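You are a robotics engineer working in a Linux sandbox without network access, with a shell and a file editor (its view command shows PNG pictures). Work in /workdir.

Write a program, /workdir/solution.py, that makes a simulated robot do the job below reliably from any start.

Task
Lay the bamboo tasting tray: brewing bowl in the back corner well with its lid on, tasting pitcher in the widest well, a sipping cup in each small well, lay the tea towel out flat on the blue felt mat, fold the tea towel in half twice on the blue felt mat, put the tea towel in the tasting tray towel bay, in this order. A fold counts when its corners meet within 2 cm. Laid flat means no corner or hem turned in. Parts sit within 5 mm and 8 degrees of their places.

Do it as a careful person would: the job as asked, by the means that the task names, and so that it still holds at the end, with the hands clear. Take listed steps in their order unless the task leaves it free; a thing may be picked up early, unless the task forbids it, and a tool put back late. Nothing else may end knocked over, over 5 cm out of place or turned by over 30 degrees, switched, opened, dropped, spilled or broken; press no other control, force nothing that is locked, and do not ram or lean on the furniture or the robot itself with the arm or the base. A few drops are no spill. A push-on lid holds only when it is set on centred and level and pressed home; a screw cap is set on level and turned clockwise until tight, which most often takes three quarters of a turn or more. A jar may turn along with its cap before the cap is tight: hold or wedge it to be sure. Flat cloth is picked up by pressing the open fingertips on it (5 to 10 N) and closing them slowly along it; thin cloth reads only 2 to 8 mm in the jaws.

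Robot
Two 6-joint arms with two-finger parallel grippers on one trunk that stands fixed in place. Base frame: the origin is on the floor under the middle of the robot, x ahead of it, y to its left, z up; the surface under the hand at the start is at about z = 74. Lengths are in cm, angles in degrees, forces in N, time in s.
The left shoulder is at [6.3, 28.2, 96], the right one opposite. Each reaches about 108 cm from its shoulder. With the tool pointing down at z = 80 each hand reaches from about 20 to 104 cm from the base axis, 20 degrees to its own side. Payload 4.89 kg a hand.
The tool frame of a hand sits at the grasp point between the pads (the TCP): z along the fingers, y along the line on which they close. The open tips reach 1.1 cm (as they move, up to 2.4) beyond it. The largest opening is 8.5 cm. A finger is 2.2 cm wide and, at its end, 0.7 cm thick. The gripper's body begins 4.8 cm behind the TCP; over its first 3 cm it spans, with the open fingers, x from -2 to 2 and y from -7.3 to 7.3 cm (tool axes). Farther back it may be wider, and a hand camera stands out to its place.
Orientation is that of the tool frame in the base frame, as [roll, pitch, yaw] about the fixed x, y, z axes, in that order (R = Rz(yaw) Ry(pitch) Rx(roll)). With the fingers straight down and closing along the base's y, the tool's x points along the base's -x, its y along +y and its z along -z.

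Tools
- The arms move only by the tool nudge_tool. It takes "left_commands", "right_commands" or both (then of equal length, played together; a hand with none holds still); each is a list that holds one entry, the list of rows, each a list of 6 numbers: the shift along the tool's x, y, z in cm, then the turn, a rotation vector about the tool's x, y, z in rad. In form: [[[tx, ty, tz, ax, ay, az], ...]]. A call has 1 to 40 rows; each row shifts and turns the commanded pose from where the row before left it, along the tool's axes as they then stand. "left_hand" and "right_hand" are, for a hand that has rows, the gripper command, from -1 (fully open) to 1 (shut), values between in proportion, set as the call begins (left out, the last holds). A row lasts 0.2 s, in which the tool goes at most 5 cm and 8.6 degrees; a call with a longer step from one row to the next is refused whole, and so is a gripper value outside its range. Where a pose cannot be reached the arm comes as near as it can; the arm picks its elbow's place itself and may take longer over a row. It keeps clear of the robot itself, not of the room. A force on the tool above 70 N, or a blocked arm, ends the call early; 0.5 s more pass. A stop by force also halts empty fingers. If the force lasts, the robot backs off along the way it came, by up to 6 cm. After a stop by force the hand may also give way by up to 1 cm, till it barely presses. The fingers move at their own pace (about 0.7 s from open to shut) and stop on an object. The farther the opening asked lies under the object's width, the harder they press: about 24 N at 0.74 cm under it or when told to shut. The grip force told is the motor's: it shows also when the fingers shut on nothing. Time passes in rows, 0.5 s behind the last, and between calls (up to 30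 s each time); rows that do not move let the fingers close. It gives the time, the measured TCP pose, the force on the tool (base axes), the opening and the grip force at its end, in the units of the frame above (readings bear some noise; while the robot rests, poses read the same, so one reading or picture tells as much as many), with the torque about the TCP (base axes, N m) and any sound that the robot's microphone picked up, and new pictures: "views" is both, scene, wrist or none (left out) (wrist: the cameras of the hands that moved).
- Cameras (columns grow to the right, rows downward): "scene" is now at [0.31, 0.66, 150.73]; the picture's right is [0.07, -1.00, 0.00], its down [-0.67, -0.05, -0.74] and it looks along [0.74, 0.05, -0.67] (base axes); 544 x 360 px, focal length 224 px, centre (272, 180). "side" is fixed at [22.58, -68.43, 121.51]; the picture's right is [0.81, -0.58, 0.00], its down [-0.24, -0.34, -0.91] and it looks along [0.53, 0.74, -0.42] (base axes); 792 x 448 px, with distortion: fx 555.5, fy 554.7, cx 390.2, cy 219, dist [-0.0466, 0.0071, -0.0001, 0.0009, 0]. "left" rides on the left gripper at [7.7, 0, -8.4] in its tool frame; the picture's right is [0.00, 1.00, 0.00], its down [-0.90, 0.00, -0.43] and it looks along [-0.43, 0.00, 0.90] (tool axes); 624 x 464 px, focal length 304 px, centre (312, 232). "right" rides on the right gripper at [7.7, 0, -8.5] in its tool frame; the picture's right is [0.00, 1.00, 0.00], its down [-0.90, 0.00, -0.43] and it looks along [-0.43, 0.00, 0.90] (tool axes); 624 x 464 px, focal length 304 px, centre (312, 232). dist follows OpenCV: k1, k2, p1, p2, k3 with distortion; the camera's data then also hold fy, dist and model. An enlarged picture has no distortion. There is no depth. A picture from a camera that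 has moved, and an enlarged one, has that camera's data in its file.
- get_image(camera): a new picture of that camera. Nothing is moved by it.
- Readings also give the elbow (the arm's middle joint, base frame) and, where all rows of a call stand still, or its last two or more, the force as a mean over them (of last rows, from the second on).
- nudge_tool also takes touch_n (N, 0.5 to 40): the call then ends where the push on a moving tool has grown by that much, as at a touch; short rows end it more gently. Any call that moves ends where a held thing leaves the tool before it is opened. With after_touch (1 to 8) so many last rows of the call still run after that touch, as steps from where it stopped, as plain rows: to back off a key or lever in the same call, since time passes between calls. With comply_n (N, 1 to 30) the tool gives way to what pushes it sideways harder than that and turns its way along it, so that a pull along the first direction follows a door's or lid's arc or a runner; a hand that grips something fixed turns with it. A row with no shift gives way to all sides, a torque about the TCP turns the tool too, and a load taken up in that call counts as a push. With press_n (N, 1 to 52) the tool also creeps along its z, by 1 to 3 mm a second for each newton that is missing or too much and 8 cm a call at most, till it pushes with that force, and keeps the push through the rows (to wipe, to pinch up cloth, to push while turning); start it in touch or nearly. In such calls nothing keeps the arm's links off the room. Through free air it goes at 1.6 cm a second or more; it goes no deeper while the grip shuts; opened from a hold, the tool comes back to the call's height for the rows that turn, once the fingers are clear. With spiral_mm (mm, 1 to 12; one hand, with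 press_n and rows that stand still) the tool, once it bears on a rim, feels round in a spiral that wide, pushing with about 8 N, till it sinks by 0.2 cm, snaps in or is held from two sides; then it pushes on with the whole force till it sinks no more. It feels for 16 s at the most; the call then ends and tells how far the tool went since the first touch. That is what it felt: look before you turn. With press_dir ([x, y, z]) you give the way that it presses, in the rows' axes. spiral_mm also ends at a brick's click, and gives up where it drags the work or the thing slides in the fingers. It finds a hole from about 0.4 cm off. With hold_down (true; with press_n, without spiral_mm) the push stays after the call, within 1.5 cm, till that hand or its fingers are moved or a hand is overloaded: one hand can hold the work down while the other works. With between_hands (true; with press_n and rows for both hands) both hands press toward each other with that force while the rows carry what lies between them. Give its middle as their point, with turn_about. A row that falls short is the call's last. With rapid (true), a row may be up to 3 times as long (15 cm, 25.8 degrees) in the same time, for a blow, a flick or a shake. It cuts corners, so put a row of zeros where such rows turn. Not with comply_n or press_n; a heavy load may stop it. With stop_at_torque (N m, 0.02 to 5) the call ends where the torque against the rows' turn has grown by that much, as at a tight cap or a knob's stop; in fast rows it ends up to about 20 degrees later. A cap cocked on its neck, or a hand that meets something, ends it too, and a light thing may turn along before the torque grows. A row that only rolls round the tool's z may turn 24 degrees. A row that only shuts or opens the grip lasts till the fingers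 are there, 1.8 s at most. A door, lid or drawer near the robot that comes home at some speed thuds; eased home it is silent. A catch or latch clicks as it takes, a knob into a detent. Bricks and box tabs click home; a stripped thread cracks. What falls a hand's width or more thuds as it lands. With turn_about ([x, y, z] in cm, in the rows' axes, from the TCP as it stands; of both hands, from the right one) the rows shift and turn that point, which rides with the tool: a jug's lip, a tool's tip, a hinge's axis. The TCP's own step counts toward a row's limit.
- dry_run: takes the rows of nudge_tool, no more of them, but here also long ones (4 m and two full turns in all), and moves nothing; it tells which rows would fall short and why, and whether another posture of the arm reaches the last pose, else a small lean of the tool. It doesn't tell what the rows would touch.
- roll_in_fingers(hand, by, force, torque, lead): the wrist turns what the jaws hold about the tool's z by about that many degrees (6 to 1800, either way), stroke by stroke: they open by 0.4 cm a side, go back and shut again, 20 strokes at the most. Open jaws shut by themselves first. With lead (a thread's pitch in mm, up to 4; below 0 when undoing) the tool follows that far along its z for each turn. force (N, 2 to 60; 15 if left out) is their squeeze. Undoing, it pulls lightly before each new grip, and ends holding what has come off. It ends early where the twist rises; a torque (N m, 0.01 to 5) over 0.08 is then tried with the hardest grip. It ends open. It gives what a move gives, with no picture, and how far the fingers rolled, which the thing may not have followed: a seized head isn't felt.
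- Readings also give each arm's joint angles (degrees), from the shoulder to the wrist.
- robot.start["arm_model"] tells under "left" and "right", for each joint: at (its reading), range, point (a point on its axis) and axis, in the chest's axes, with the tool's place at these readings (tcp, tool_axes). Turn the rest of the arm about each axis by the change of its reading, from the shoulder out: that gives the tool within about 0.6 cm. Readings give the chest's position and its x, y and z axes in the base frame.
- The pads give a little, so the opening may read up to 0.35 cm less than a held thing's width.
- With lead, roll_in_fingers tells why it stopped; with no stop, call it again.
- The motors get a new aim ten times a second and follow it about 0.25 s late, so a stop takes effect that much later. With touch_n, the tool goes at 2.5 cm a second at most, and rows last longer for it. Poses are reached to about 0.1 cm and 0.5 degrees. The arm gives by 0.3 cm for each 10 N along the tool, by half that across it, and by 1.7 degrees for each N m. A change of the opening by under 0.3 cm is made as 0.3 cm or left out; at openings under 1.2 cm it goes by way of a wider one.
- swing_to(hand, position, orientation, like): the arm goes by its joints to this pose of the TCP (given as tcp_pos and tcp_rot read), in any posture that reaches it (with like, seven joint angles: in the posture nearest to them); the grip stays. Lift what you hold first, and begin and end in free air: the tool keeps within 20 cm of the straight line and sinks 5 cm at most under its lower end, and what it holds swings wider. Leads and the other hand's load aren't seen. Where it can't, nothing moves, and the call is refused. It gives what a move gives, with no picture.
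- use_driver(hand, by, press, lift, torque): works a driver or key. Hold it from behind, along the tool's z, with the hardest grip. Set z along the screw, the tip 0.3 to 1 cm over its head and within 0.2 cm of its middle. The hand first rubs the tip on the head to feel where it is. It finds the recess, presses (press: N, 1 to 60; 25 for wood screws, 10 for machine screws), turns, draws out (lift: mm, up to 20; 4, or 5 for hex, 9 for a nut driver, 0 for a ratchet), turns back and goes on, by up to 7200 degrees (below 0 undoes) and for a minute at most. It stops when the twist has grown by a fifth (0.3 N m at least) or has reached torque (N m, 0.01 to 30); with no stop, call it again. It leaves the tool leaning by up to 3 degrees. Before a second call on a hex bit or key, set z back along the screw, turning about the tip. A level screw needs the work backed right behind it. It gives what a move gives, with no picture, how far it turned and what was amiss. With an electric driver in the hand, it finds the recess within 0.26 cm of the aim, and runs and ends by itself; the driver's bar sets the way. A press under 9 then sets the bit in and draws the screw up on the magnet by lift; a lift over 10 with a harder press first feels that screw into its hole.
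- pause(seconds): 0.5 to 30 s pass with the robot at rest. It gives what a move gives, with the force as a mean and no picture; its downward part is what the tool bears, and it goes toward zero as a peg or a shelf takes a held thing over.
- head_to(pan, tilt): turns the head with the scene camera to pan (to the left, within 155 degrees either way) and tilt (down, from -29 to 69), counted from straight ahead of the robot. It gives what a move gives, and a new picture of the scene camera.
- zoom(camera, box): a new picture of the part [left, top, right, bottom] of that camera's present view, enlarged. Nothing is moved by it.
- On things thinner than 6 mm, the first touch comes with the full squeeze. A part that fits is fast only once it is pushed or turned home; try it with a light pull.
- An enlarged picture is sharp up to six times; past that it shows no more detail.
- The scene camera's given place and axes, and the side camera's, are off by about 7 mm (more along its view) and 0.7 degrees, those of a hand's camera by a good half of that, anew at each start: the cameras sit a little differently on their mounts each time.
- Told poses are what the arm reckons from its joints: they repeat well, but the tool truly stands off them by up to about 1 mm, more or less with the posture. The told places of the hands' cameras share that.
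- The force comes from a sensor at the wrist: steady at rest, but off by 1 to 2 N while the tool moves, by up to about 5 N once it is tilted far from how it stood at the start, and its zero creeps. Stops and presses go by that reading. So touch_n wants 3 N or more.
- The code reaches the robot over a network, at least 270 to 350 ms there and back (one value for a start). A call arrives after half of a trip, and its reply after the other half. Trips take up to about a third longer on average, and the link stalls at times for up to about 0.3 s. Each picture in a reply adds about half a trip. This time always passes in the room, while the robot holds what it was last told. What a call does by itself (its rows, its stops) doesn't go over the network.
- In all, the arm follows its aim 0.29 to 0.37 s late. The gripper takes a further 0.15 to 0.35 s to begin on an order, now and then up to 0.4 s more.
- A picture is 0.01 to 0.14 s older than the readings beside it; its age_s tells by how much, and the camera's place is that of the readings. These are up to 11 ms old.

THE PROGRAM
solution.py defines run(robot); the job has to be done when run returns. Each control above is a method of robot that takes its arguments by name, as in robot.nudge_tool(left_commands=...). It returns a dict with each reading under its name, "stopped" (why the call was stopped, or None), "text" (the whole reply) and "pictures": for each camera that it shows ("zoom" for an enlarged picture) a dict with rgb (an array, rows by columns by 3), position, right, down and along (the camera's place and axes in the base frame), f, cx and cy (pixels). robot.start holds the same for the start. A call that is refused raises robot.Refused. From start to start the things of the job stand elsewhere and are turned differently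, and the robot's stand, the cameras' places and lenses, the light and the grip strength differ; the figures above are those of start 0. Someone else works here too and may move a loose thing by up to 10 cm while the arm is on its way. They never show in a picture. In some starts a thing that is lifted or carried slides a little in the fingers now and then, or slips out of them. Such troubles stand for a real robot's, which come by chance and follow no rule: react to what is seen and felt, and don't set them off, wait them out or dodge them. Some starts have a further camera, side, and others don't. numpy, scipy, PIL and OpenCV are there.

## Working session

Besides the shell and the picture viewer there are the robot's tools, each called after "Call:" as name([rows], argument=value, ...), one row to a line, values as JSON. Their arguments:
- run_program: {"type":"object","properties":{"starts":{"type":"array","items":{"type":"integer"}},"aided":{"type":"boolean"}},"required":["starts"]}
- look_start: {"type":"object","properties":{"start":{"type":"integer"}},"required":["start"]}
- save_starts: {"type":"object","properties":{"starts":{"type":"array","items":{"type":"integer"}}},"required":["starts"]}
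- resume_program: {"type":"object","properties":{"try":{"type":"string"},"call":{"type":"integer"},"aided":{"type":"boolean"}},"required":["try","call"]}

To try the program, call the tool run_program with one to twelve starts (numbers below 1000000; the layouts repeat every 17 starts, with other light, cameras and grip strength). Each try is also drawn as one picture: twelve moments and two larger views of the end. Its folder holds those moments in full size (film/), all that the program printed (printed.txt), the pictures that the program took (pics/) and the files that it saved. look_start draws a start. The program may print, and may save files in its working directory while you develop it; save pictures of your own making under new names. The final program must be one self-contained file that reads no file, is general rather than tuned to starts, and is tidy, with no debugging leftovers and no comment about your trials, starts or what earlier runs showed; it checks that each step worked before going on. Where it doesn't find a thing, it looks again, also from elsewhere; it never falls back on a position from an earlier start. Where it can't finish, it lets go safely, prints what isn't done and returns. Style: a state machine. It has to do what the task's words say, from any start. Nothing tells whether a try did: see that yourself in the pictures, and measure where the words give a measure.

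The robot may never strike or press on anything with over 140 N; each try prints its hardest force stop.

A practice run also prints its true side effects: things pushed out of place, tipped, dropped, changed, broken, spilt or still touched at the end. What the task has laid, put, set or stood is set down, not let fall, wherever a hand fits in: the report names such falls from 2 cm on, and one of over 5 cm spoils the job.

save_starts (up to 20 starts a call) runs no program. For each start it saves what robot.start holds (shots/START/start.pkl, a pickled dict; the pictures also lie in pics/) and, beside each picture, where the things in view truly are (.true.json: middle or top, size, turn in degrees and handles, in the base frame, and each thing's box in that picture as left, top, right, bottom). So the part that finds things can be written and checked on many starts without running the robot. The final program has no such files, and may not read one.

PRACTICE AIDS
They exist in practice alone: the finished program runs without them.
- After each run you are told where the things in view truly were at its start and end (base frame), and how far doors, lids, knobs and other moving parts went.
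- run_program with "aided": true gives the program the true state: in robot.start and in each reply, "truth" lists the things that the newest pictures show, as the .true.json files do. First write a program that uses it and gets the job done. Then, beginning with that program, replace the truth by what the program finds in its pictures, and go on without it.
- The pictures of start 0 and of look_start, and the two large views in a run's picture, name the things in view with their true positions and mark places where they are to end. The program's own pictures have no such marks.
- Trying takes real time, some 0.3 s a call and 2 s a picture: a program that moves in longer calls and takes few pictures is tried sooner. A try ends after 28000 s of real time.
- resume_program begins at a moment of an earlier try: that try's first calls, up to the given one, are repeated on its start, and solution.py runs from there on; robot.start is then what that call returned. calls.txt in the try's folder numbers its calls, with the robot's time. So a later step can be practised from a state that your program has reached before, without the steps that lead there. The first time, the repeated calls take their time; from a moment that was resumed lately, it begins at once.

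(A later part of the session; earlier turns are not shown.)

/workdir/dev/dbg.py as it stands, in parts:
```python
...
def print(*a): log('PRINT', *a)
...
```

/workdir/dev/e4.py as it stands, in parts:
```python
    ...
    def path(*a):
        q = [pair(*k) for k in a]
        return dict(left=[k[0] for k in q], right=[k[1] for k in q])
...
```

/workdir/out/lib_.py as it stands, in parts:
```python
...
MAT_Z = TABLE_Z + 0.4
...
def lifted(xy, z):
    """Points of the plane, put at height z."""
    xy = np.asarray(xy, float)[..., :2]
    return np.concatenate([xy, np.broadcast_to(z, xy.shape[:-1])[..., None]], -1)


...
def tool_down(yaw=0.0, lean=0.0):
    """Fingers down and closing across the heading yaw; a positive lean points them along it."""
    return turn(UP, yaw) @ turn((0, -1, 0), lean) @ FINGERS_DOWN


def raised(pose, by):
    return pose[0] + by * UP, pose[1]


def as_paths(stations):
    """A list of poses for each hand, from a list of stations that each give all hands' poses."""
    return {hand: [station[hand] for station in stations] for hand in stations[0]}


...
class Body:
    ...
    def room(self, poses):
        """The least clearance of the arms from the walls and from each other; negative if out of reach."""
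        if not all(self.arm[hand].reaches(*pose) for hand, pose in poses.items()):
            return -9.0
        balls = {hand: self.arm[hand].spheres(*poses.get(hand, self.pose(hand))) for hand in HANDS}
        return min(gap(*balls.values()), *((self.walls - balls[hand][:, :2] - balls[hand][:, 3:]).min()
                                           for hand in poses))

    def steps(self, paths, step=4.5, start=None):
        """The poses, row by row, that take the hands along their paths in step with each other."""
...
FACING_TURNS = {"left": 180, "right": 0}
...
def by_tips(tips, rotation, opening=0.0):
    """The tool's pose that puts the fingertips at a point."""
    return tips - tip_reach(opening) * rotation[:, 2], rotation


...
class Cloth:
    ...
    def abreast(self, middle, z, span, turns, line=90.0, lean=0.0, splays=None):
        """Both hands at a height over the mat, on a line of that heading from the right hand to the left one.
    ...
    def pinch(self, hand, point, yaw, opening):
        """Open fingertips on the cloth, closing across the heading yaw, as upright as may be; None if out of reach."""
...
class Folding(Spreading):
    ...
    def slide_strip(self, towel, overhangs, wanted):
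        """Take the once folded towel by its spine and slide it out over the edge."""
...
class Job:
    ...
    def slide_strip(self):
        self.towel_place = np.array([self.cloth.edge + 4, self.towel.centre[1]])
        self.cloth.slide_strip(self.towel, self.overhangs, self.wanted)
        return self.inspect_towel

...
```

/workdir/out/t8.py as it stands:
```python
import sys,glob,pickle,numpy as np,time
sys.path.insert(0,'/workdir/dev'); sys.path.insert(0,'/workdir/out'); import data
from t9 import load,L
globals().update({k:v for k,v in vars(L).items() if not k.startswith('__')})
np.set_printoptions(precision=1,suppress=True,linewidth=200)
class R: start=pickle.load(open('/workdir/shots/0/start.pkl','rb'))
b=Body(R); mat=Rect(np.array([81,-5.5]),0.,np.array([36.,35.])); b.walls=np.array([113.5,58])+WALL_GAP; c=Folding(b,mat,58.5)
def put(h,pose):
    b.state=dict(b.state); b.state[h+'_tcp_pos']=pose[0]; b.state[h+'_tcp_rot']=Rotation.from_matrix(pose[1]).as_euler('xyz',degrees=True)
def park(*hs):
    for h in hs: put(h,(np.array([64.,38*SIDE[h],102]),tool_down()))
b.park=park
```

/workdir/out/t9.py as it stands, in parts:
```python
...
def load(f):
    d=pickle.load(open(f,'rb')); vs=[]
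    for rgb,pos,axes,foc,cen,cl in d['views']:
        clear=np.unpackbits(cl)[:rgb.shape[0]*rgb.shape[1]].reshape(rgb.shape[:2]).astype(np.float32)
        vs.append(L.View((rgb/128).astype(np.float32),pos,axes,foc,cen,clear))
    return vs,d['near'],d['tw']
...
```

```bash
cd /workdir && cat > out/t43.py <<'EOF'
import sys; sys.path.insert(0,'/workdir/out')
from t8 import *
vs,near,tw=load(sorted(glob.glob('/workdir/runs/047_start6/d_*slide_strip.pkl'))[0])
def pose(pt,yaw,lean):
    R=tool_down(yaw,lean); return by_tips(lifted(pt,MAT_Z+1.1*abs(R[2,0])),R,3.0)
for dy in (0,2,-2):
  print('dy',dy)
  for h,p in c.abreast(np.array([77,-6+dy]),26.6,22.,FACING_TURNS).items(): put(h,p)
  for ll in (-10,-5,0,5,10,15):
    row=[]
    for rl in (-10,-5,0,5,10):
        up={'left':raised(pose((66.7,.3+dy),1.5,ll),5),'right':raised(pose((90.2,.9+dy),1.5,rl),5)}
        row.append('%5.1f/%4.1f'%(min(b.room(s) for s in b.steps(as_paths([up]))),b.room(up)))
    print('%4d'%ll,*row)
print(c.pinch('right',np.array([90.2,.9]),1.5,3.).pose[1][:,2])
EOF
python out/t43.py
```

```text
dy 0
 -10  -9.0/-9.0  -9.0/-9.0  -9.0/-9.0  -9.0/-9.0  -3.5/-3.5
  -5  -9.0/-9.0  -9.0/-9.0  -9.0/-9.0  -9.0/-9.0  -1.8/-1.8
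   0  -9.0/-9.0  -9.0/-9.0  -9.0/-9.0  -9.0/-9.0  -0.1/ 0.0
   5  -9.0/-9.0  -9.0/-9.0  -9.0/-9.0  -9.0/-9.0   1.5/ 2.0
  10  -9.0/-9.0  -9.0/-9.0  -9.0/-9.0  -9.0/-9.0   3.2/ 3.9
  15  -9.0/-9.0  -9.0/-9.0  -9.0/-9.0  -9.0/-9.0   4.6/ 5.6
dy 2
 -10  -9.0/-9.0  -9.0/-9.0  -9.0/-9.0  -9.0/-9.0  -3.3/-3.3
  -5  -9.0/-9.0  -9.0/-9.0  -9.0/-9.0  -9.0/-9.0  -1.6/-1.6
   0  -9.0/-9.0  -9.0/-9.0  -9.0/-9.0  -9.0/-9.0   0.1/ 0.2
   5  -9.0/-9.0  -9.0/-9.0  -9.0/-9.0  -9.0/-9.0   1.7/ 2.2
  10  -9.0/-9.0  -9.0/-9.0  -9.0/-9.0  -9.0/-9.0   3.4/ 4.1
  15  -9.0/-9.0  -9.0/-9.0  -9.0/-9.0  -9.0/-9.0   4.8/ 5.8
dy -2
 -10  -9.0/-9.0  -9.0/-9.0  -9.0/-9.0  -2.3/-2.2  -3.7/-3.7
  -5  -9.0/-9.0  -9.0/-9.0  -9.0/-9.0  -0.7/-0.2  -2.0/-2.0
   0  -9.0/-9.0  -9.0/-9.0  -9.0/-9.0   0.9/ 1.9  -0.4/-0.1
   5  -9.0/-9.0  -9.0/-9.0  -9.0/-9.0   2.4/ 3.9   1.3/ 1.9
  10  -9.0/-9.0  -9.0/-9.0  -9.0/-9.0   4.0/ 6.0   3.0/ 3.8
  15  -9.0/-9.0  -9.0/-9.0  -9.0/-9.0   5.4/ 7.8   4.4/ 5.5
[ 0.1  0.  -1. ]
```

```bash
cd /workdir && ls && cmp solution.py keep/sol048.py && echo same && wc -l solution.py src/*.py
```

```text
__pycache__
dev
keep
out
pics
runs
shots
solution.py
src
start0
tools
same
  1855 solution.py
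   143 src/p0_geometry.py
   306 src/p1_robot.py
    68 src/p2_mat.py
   246 src/p3_tray.py
   107 src/p4_serve.py
   162 src/p5_towel.py
   341 src/p6_cloth.py
   107 src/p7_fold.py
   377 src/p8_job.py
  3712 total
```

```bash
cd /workdir && cat src/p7_fold.py
```

```text
# ---------------------------------------------------------------- folding and stowing the towel

# Along its length the cloth droops sooner than across it, so it is to stand out less.
STRIP_OVERHANGS, SQUARE_OVERHANG = (3.4, 2.8), 3.6
# The fold gives under the pushing fingers, and more so on the right, where its layers lie loose.
PUSH_LEAN, PUSH_SLACK = -40.0, {"left": 1.15, "right": 1.5}
# Over the bay the left hand stands more upright, to keep clear of the tea things.
BAY_SPLAYS = {"left": 4, "right": 20}


def halved(size, axis):
    return size / np.where(np.arange(2) == axis, 2, 1)


class Folding(Spreading):
    """The two folds, and the way of the folded towel into the bay."""

    def fold_flat(self, towel, length):
        """Lift the flat towel by its middle line till both halves hang, and draw it down to the left."""
        turns, (far_right, far_left, near_left, near_right) = dict.fromkeys(HANDS, 180), towel.quad
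        half = length / 2 - 0.1
        ends = {"left": far_left + half * unit(near_left - far_left),
                "right": far_right + half * unit(near_right - far_right)}
        line = heading(ends["left"] - ends["right"])
        self.take(towel, {hand: self.pinch_on_rim(hand, towel, end, SIDE[hand] * direction(line), line + 180, 4.0, 1.6)
                          for hand, end in ends.items()})
        left, right = (self.tips(hand)[:2] for hand in HANDS)
        middle, span, line = (left + right) / 2, dist(left, right) - 0.2, heading(left - right)
        goal = self.mat.centre + (-2.5, 5.5)
        above = goal - (0, half + 3)
        self.carry([self.abreast(middle, 1.7, span, turns, line)]
                   + [self.abreast(middle + share * (above - middle), half + 0.5, span, turns,
                                   line + share * wrap(180 - line)) for share in np.linspace(0, 1, 5)])
        self.carry([self.abreast(goal - (0, short), z, span, turns, 180, lean)
                    for short, z, lean in ((half - 1, half - 3, 0), (3.5, 3.5, 15), (0, 1.3, 15))], step=1.2)
        self.release(HANDS, 2.6)

    def slide_strip(self, towel, overhangs, wanted):
        """Take the once folded towel by its spine and slide it out over the edge."""
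        _, far, near, _ = towel.quad
        along = unit(far - near)
        self.take(towel, {hand: self.pinch_on_rim(hand, towel, point, -outward(along), heading(along), 3.0, 0.6)
                          for hand, point in (("left", near + 1.9 * along), ("right", far - 1.9 * along))})
        by = np.array([np.mean(list(overhangs.values())) - wanted, 0.0, 0.0])
        start = {hand: raised(self.body.pose(hand), 0.4) for hand in HANDS}
        self.carry([start, {hand: (position + by, rotation) for hand, (position, rotation) in start.items()}], step=1.0)
        self.release(HANDS, 2.6)

    def push_square(self, towel, overhangs, wanted):
        """Push the twice folded towel out over the edge from behind; the fingers lean over it and keep it down."""
        ys = {hand: towel.centre[1] + 4.2 * SIDE[hand] for hand in HANDS}
        starts = {hand: towel.extent(y)[1] + 1.5 for hand, y in ys.items()}
        ends = {hand: max(starts[hand] - PUSH_SLACK[hand] + overhangs[hand] - wanted, self.edge + 8.0)
                for hand in HANDS}

        def behind(xs, back, z):
            poses = self.facing({hand: np.array([xs[hand] + back, ys[hand]]) for hand in HANDS}, 0.0, PUSH_LEAN)
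            return {hand: raised(pose, MAT_Z + z - gripper_points(*pose, 0.0)[:, 2].min())
                    for hand, pose in poses.items()}

        self.body.travel_both(behind(starts, 1.6, 5.0), opening=0.0)
        self.body.go(as_paths([behind(starts, 1.6, 1.0)]), step=2.0)
        self.body.move(as_paths([behind(starts, 1.6, 0.08)]), step=0.4, touch_n=3)
        self.body.go(as_paths([behind(starts, 0.0, 0.1), behind(ends, 0.0, 0.1)]), step=0.6)
        self.body.go(as_paths([behind(ends, 2.0, 0.5), behind(ends, 2.0, 7.0)]), step=1.5)

    def fold_strip(self, towel, overhangs, lengths):
        """Hang the strip by one end, lay the other end down, go over it and bring the held end back onto it."""
        self.clamp(towel, overhangs, 2)
        corners = {hand: np.array([towel.extent(y)[1] - lengths[hand] - self.edge + 1.0,
                                   y + SIDE[hand] * CLAMP_MARGIN - self.tips(hand)[1]])
                   for hand, y in self.lanes(towel).items()}
        length = np.mean(list(lengths.values()))
        free = length + np.mean([corner[0] for corner in corners.values()])
        half, span = free - length / 2, self.span()
        self.carry([self.held_at(*station) for station in ((2, 5, -60), (5, 15, -35), (8, free + 2.5, 0),
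                                                           (6, free + 1.5, 0))], step=2.0)
        self.carry([self.held_at(*station) for station in ((9.5, free - 3, 0), (free + 1.5, 11, 8), (free + 4.5, 10, 8),
                                                           (free - 1, half - 0.5, -5))], step=1.5)
        laid = Towel([self.body.look(hand) for hand in HANDS], np.array([self.edge + 16, towel.centre[1]]))
        left, right = (point - corners[hand] for hand, point in laid.near_corners().items())
        middle, line = (left + right) / 2, heading(left - right)
        ahead = direction(line - 90)
        self.carry([self.abreast(middle + short * ahead, z, span, FACING_TURNS, line, lean, FACING_SPLAYS)
                    for short, z, lean in ((0.45 * half, 0.72 * half, -25), (1.6, 4.2, -48), (0.1, 1.9, -62))],
                   step=1.2)
        self.release(HANDS, 1.5)

    def stow(self, towel, overhangs, length, bay):
        """Hang the folded towel by its open end over the bay's far side and draw it down into it."""
        self.clamp(towel, overhangs, 4)
        free = length + 1.0 - np.mean(list(overhangs.values()))
        span, end = self.span(), length / 2 - free + 0.7

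        def over_bay(x, z, lean):
            return self.abreast(bay.at(x, 0.7), z, span, FACING_TURNS, bay.yaw + 90, lean, BAY_SPLAYS)

        self.carry([self.held_at(2, 5, -60), self.held_at(6, free + 5, -15), over_bay(10, free + 5, -10),
                    over_bay(10, free + 2, -10)], step=2.0)
        self.carry([over_bay(9, free + 0.4, -15), over_bay(5.2, free - 2.5, -25), over_bay(end + 2.7, 4.0, -45),
                    over_bay(end, 2.4, -52)], step=1.2)
        self.body.hold(HANDS, rows=2, opening=1.5)
        self.lift_upper_fingers(3.0)
        self.release(HANDS, 4.5)
```

```bash
cd /workdir && cat src/p6_cloth.py
```

```text
# ---------------------------------------------------------------- handling the towel

PINCH_FORCE = 7.0
# A pinch from above creases the cloth and catches only its top layer. Where that matters, the towel is brought
# to stand out over the table's edge, and the fingers clamp it flat from the side.
CLAMP_LEANS, CLAMP_MARGIN = (-75, -70, -65, -60, -54), 2.3
FACING_TURNS = {"left": 180, "right": 0}
FACING_SPLAYS = {"left": 14, "right": 14}


def by_tips(tips, rotation, opening=0.0):
    """The tool's pose that puts the fingertips at a point."""
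    return tips - tip_reach(opening) * rotation[:, 2], rotation


def upward(rotation):
    """The way from the lower finger to the upper one."""
    return rotation[:, 1] * np.sign(rotation[2, 1])


@dataclass
class Pinch:
    """Where a hand takes the cloth: the middle between the open fingertips, and the tool's pose."""
    point: np.ndarray
    pose: tuple
    opening: float


class Cloth:
    """Looking at the towel, taking hold of it, carrying it and letting go of it."""

    def __init__(self, body, mat, edge):
        self.body, self.mat, self.edge = body, mat, edge
        self.misses = self.shakes = 0

    def tips(self, hand):
        position, rotation = self.body.pose(hand)
        return position + tip_reach(self.body.opening(hand)) * rotation[:, 2]

    def reaching(self, hand, tips, rotation):
        """The pose with shut fingertips at a point, leaning away from the arm's base as far as it has to."""
        arm = self.body.arm[hand]
        axis = np.cross(lifted(tips - arm.base, 0.0), UP)
        poses = (by_tips(tips, turn(axis, lean) @ rotation) for lean in range(0, 50, 2))
        return next((pose for pose in poses if arm.solve(*pose)["spare"] > 1.2), by_tips(tips, rotation))

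    def abreast(self, middle, z, span, turns, line=90.0, lean=0.0, splays=None):
        """Both hands at a height over the mat, on a line of that heading from the right hand to the left one.

        They close across the line, lean about it, and splay apart along it to leave room for the wrists.
        """
        along, splays = direction(line), splays or dict.fromkeys(HANDS, 2 * max(14.5 - span, 0.0))
        return {hand: self.reaching(hand, lifted(middle + SIDE[hand] * span / 2 * along, MAT_Z + z),
                                    turn(lifted(along, 0.0), lean) @ tool_down(line + turns[hand], splays[hand]))
                for hand in HANDS}

    def facing(self, points, z, lean):
        """Both hands with their fingertips over these points, closing forward and back."""
        left, right = (points[hand] for hand in HANDS)
        return self.abreast((left + right) / 2, z, dist(left, right), FACING_TURNS, heading(left - right), lean,
                            FACING_SPLAYS)

    def views_from(self, middle, z, lean=0.0):
        self.body.travel_both(self.abreast(middle, z, 22.0, FACING_TURNS, lean=lean), opening=MAX_OPENING, settle=1)
        return {hand: self.body.look(hand) for hand in HANDS}

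    def look(self, near):
        """The towel as both hands see it from either side of a place."""
        views = self.views_from(np.array([min(near[0], self.mat.centre[0]) - 2, near[1]]), 26.6)
        return Towel(list(views.values()), near)

    # ---- pinching

    def pinch(self, hand, point, yaw, opening):
        """Open fingertips on the cloth, closing across the heading yaw, as upright as may be; None if out of reach."""
        arm, z = self.body.arm[hand], MAT_Z if self.mat.outside(point) < 1 else TABLE_Z
        if point[0] < self.edge + 0.8:
            return None
        for lean in sorted(range(-36, 37, 2), key=abs):
            rotation = tool_down(yaw, lean)
            pose = by_tips(lifted(point, z + 1.1 * abs(rotation[2, 0])), rotation, opening)
            if all(arm.reaches(*raised(pose, by)) for by in (-0.5, 5.0)) and arm.solve(*pose)["spare"] > 0.7:
                return Pinch(point, pose, opening)
        return None

    def pinch_on_rim(self, hand, towel, point, normal, yaw, opening, inset):
        """A pinch on the towel's outline; after a miss it takes more of the cloth."""
        rim, more = towel.rim(point, normal), 0.4 * (self.misses % 4)
        return None if rim is None else self.pinch(hand, rim - (inset + more) * normal, yaw, opening + 1.5 * more)

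    def take(self, towel, pinches):
        """See that the cloth still lies there, press the open fingertips on it and close them along it."""
        body, hands = self.body, list(pinches)
        if None in pinches.values():
            raise Trouble("the towel is out of reach")
        body.travel_both({hand: raised(pinch.pose, 5.0) for hand, pinch in pinches.items()},
                         opening=pinches[hands[0]].opening)
        if any(towel.has_moved(body.look(hand), pinch.point) for hand, pinch in pinches.items()):
            raise Trouble("the towel is no longer where it was")
        body.move({hand: [raised(pinch.pose, 0.5)] for hand, pinch in pinches.items()}, step=0.5, touch_n=4)
        for _ in range(3):
            body.hold(hands, rows=4, press_n=PINCH_FORCE)
            if all(body.force(hand)[2] > PINCH_FORCE / 2 for hand in hands):
                break
        body.hold(hands, rows=2, opening=0.0, press_n=PINCH_FORCE)
        body.shift(hands, 0.6 * UP, step=0.4)
        for hand in hands:
            if self.holds(hand) and body.squeeze(hand) < 12:
                body.hold([hand], opening=body.opening(hand) + 0.35)
                body.hold([hand], rows=2, opening=0.0)
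        self.misses = 0 if all(self.holds(hand) for hand in hands) else self.misses + 1
        if self.misses:
            raise Trouble("the fingers did not catch the towel")

    # ---- clamping at the table's edge

    def lanes(self, towel):
        """The y at which each hand is to take the towel's near end."""
        return {hand: towel.flank(hand, self.edge - 1) - SIDE[hand] * CLAMP_MARGIN for hand in HANDS}

    def overhangs(self, towel):
        """How far the towel stands out over the edge in each lane; where it droops, a look from the front tells."""
        lanes = self.lanes(towel)
        overhangs = {hand: self.edge - towel.extent(y)[0] for hand, y in lanes.items()}
        if max(overhangs.values()) > 0:
            views = self.views_from(np.array([self.edge - 16, np.mean(list(lanes.values()))]), 22.0, -25.0)
            for hand, view in views.items():
                patch = Patch((self.edge - 6, lanes[hand]), (6.0, 0.5), 0.1)
                red = patch.seen(view, view.coloured(RED), TABLE_Z).mean(1).sum() * patch.step
                overhangs[hand] = red if red > 0.2 else min(overhangs[hand], 0.0)
        return overhangs

    def clamp(self, towel, overhangs, layers):
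        """Scoop the overhanging end up from under the table, and shut the fingers on so many layers."""
        body, lanes = self.body, self.lanes(towel)
        opening = np.clip(2 * max(overhangs.values()) - 0.8, 6.0, MAX_OPENING)
        places = [(-4.8, 0.0), (-3.8, 1.8 - opening), (0.8, 1.8 - opening), (0.6, -TABLE_THICKNESS - 0.9),
                  (-0.55, -TABLE_THICKNESS - 0.3), (-0.55, 0.9)]

        def lower_tips(x, z, lean):
            points = {hand: np.array([self.edge + x, y]) for hand, y in lanes.items()}
            poses = {}
            for hand, (position, rotation) in self.facing(points, TABLE_Z - MAT_Z + z, lean).items():
                middle = position + tip_reach(0.0) * rotation[:, 2] + opening / 2 * upward(rotation)
                poses[hand] = by_tips(middle, rotation, opening)
            return poses

        body.travel_both(lower_tips(-4.6, 10.0, -37), opening=opening)
        ways = ([lower_tips(x, z, lean) for x, z in places] for lean in CLAMP_LEANS)
        way = next((way for way in ways if body.allows(as_paths(way))), None)
        if way is None:
            raise Trouble("the hands cannot get under the towel")
        body.go(as_paths(way[:2]), step=3.0)
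        body.move(as_paths(way[2:]), step=1.0, touch_n=8)
        body.hold(HANDS, rows=2, opening=0.0)
        if min(body.opening(hand) for hand in HANDS) < 0.07 * layers:
            self.release(HANDS, opening)
            raise Trouble("the fingers did not catch all layers")

    def draw_back(self, towel):
        """Pin the overhanging towel under the shut fingertips and slide it back onto the mat."""
        body, points = self.body, {}
        for hand in HANDS:
            y = towel.centre[1] + 3.5 * SIDE[hand]
            points[hand] = np.array([np.clip(towel.extent(y)[1] - 3, self.edge + 2, self.edge + 6.5), y])
        body.travel_both(self.facing(points, 4.0, 0.0), opening=0.0, settle=2)
        body.move(as_paths([self.facing(points, -0.4, 0.0)]), step=0.5, touch_n=3)
        body.shift(HANDS, np.array([14.0, 0.0, 0.0]), step=0.5, press_n=3)
        body.shift(HANDS, 6 * UP, step=1.5)

    def held_at(self, x, z, lean):
        """Both hands at that distance from the table's edge, each straight ahead of where it is."""
        return self.facing({hand: np.array([self.edge + x, self.tips(hand)[1]]) for hand in HANDS}, z, lean)

    # ---- holding

    def span(self):
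        return dist(self.tips("left")[:2], self.tips("right")[:2])

    def holds(self, hand):
        return 0.05 < self.body.opening(hand) < 2.5 and self.body.squeeze(hand) > 1.5

    def carry(self, stations, step=2.2, settle=1):
        self.body.go(as_paths(stations), step=step, settle=settle)
        if not all(self.holds(hand) for hand in stations[0]):
            raise Trouble("the towel has left the fingers")

    def release(self, hands, opening):
        """Open the fingers and draw them off the cloth: backward where they lie flat, else along themselves."""
        body, paths = self.body, {}
        body.hold(hands, rows=2, opening=opening)
        for hand in hands:
            position, rotation = body.pose(hand)
            back = -rotation[:, 2]
            ways = [(3, 0), (3, 5)]
            if back[2] < 0.7:
                back, ways = np.array([-1.0, 0.0, 0.0]), [(4.4, 0.5), (5.4, 3), (5.4, 9)]
            paths[hand] = [(position + far * back + high * UP, rotation) for far, high in ways]
        body.move(paths, step=1.2)

    def lift_upper_fingers(self, by):
        """Part the level jaws further, while the lower fingers stay where they are."""
        body = self.body
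        body.move({hand: [(body.position(hand) + by / 2 * upward(body.rotation(hand)), body.rotation(hand))]
                   for hand in HANDS}, step=0.6, settle=1, opening=body.opening("left") + by)

    def put_down(self):
        """Lay a hanging towel on the mat, however it is held, and let go of it."""
        body = self.body
        holding = [hand for hand in HANDS if self.holds(hand)]
        height = max([self.tips(hand)[2] - MAT_Z for hand in holding], default=0.0)
        if height > 5:
            between = (self.tips("left") - self.tips("right"))[:2]
            line = heading(between)
            turns = {hand: 180 * (body.rotation(hand)[:2, 0] @ between > 0) for hand in HANDS}
            paths = as_paths([self.abreast(self.mat.centre + (x, 0), z, np.linalg.norm(between), turns, line)
                              for x, z in ((height / 4, height), (-height / 4, 2.0))])
            if len(holding) == 1 and np.linalg.norm(between) > 32 or not body.is_free(paths):
                paths = {hand: [by_tips(lifted(self.mat.centre + (x, 0), MAT_Z + z), body.rotation(hand))
                                for x, z in ((0, height), (-height / 4, 3.0))] for hand in holding[:1]}
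            body.move(paths, step=2.2)
        if holding:
            self.release(HANDS if height < 5 else holding, 4.0)


# ---------------------------------------------------------------- spreading the towel

HEM_OPENING, HEM_INSET = 3.6, 0.8
# A free corner that gets between the fingers rolls up, so they keep farther from it than from a folded tip.
CORNER_MARGIN, TIP_MARGIN = 2.8, 1.6
# On a towel that already lies open, they also keep clear of the creases that the last lift has left.
OPEN_MARGIN = 4.2
HANG_HEIGHT, TIP_HANG_HEIGHT, LAY_LEAN = 31.0, 42.0, 20.0
# On a short hem, a tip that scores less is a fold with the corner tucked under it; the wrist turns to swing that out.
SHORT_HEM, FREE_CORNER_SCORE, SWING = 24.5, 0.5, 30.0


class Spreading(Cloth):
    """The towel is lifted by the two ends of a hem, hangs out and is drawn over the mat."""

    def lift_stations(self, pinches, turns):
        left, right = (pinches[hand].point for hand in HANDS)
        middle, span, line = (left + right) / 2, dist(left, right) - 0.5, heading(left - right)
        return [self.abreast(middle + share * (self.mat.centre - middle), 6 + (HANG_HEIGHT - 6) * share, span, turns,
                             line + share * wrap(90 - line)) for share in np.linspace(0, 1, 5)]

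    def lay_stations(self, span, turns, swung):
        """The hanging towel touches down beyond the mat's middle and is drawn out towards the robot."""
        return [*(self.abreast(self.mat.centre + (x, 0), z, span, swung)
                  for x, z in ((22, HANG_HEIGHT), (22, 29), (17, 23), (-10.5, 5))),
                self.abreast(self.mat.centre + (-14.2, 0), 1.4, span, turns, lean=LAY_LEAN)]

    def plan_lift(self, towel):
        """The best hem to lift the towel by, as each hand's pinch and its turns against the hem; None if none does.

        Turning the towel over leaves its creases standing up, which matters the more, the flatter it lies.
        """
        most, best = 0.0, None
        flip_worth, margin = (0.25, OPEN_MARGIN) if towel.area > 0.8 * TOWEL_SIZE.prod() else (0.6, CORNER_MARGIN)
        for merit, first, second in towel.hems():
            short = dist(first.point, second.point) < SHORT_HEM
            tucked = {"left": short and first.score < min(second.score, FREE_CORNER_SCORE),
                      "right": short and second.score < min(first.score, FREE_CORNER_SCORE)}
            margins = [TIP_MARGIN if tucked[hand] else margin for hand in HANDS]
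            ends = [(first.point + margins[0] * first.onward, outward(first.onward), heading(first.onward)),
                    (second.point + margins[1] * second.back, -outward(second.back), heading(second.back))]
            for flipped, halves in product((False, True), product((0, 180), repeat=2)):
                worth = merit * (flip_worth if flipped else 1.0) * 0.97 ** (sum(halves) / 180)
                if worth <= most:
                    continue
                pinches = {hand: self.pinch_on_rim(hand, towel, point, normal, yaw + half, HEM_OPENING, HEM_INSET)
                           for hand, (point, normal, yaw), half in zip(HANDS, ends[::-1] if flipped else ends, halves)}
                if None in pinches.values():
                    continue
                turns = {"left": 180 + halves[0], "right": halves[1]}
                swung = {hand: turns[hand] - SIDE[hand] * SWING * (tucked[hand] and not flipped) for hand in HANDS}
                poses = {hand: pinch.pose for hand, pinch in pinches.items()}
                stations = [poses, *self.lift_stations(pinches, turns), *self.lay_stations(26.0, turns, swung)]
                above = {hand: raised(pose, 5.0) for hand, pose in poses.items()}
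                if self.body.is_free(as_paths(stations), above) and self.body.allows(as_paths([above, poses])):
                    most, best = worth, (pinches, turns, swung)
        return best

    def pull(self):
        """How hard the towel draws the hands together."""
        self.body.hold(HANDS, rows=3)
        return (self.body.force("right") - self.body.force("left"))[1] / 2

    def stretch(self, turns):
        """Part the hands till the hem between them is just taut; gives their distance."""
        span, slack = self.span(), self.pull()
        while span < 31:
            span += 1.0
            self.carry([self.abreast(self.mat.centre, HANG_HEIGHT, span, turns)], step=0.4, settle=0)
            pull = self.pull() - slack
            if pull > 0.9:
                return span - pull / 2.2
        return span

    def pat(self, points):
        """Press the shut fingertips on the creases at these points."""
        body = self.body
        body.travel_both(self.facing(points, 3.5, 0.0), opening=0.0, settle=2)
        body.move(as_paths([self.facing(points, 0.0, 0.0)]), step=0.5, touch_n=6)
        body.hold(HANDS, rows=3, press_n=10)
        body.shift(HANDS, 5 * UP, step=1.5)

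    def spread(self, towel, pinches, turns, swung):
        self.take(towel, pinches)
        self.carry(self.lift_stations(pinches, turns), step=2.5)
        stations = self.lay_stations(self.stretch(turns), turns, swung)
        self.carry(stations[:1], settle=10)
        self.carry(stations[1:])
        creases = {hand: self.tips(hand)[:2] for hand in HANDS}
        self.release(HANDS, 5.5)
        self.pat(creases)

    def shake_out(self, towel):
        """Lift the towel by the top layer at one tip till it hangs free, and draw it slantwise over the mat."""
        body = self.body
        body.park(*HANDS)
        tips = np.roll(sorted(towel.corners, key=lambda corner: corner.point.sum()), -self.shakes)
        self.shakes += 1
        for corner, hand, half in product(tips, HANDS[::-1], (0, 180)):
            inward = unit(corner.onward + corner.back)
            point = np.maximum(corner.point + 3.2 * inward, (self.edge + 2.6, -np.inf))
            pinch = self.pinch(hand, point, heading(inward) + half, 4.2 + 0.6 * (self.misses % 4))
            if pinch is None:
                continue
            places = [(point - self.mat.centre, 5), ((0, 0), TIP_HANG_HEIGHT),
                      ((20, 20 * SIDE[hand]), TIP_HANG_HEIGHT), ((-13, -12 * SIDE[hand]), 5),
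                      ((-15, -14 * SIDE[hand]), 1.6)]
            stations = [{hand: self.reaching(hand, lifted(self.mat.centre + place, MAT_Z + z),
                                             tool_down(heading(inward) + half))} for place, z in places]
            if body.is_free(as_paths(stations), start={hand: pinch.pose}):
                self.take(towel, {hand: pinch})
                self.carry(stations[:3], settle=10)
                self.carry(stations[3:])
                return self.release([hand], 5.5)
        raise Trouble("no way to take the towel")
```

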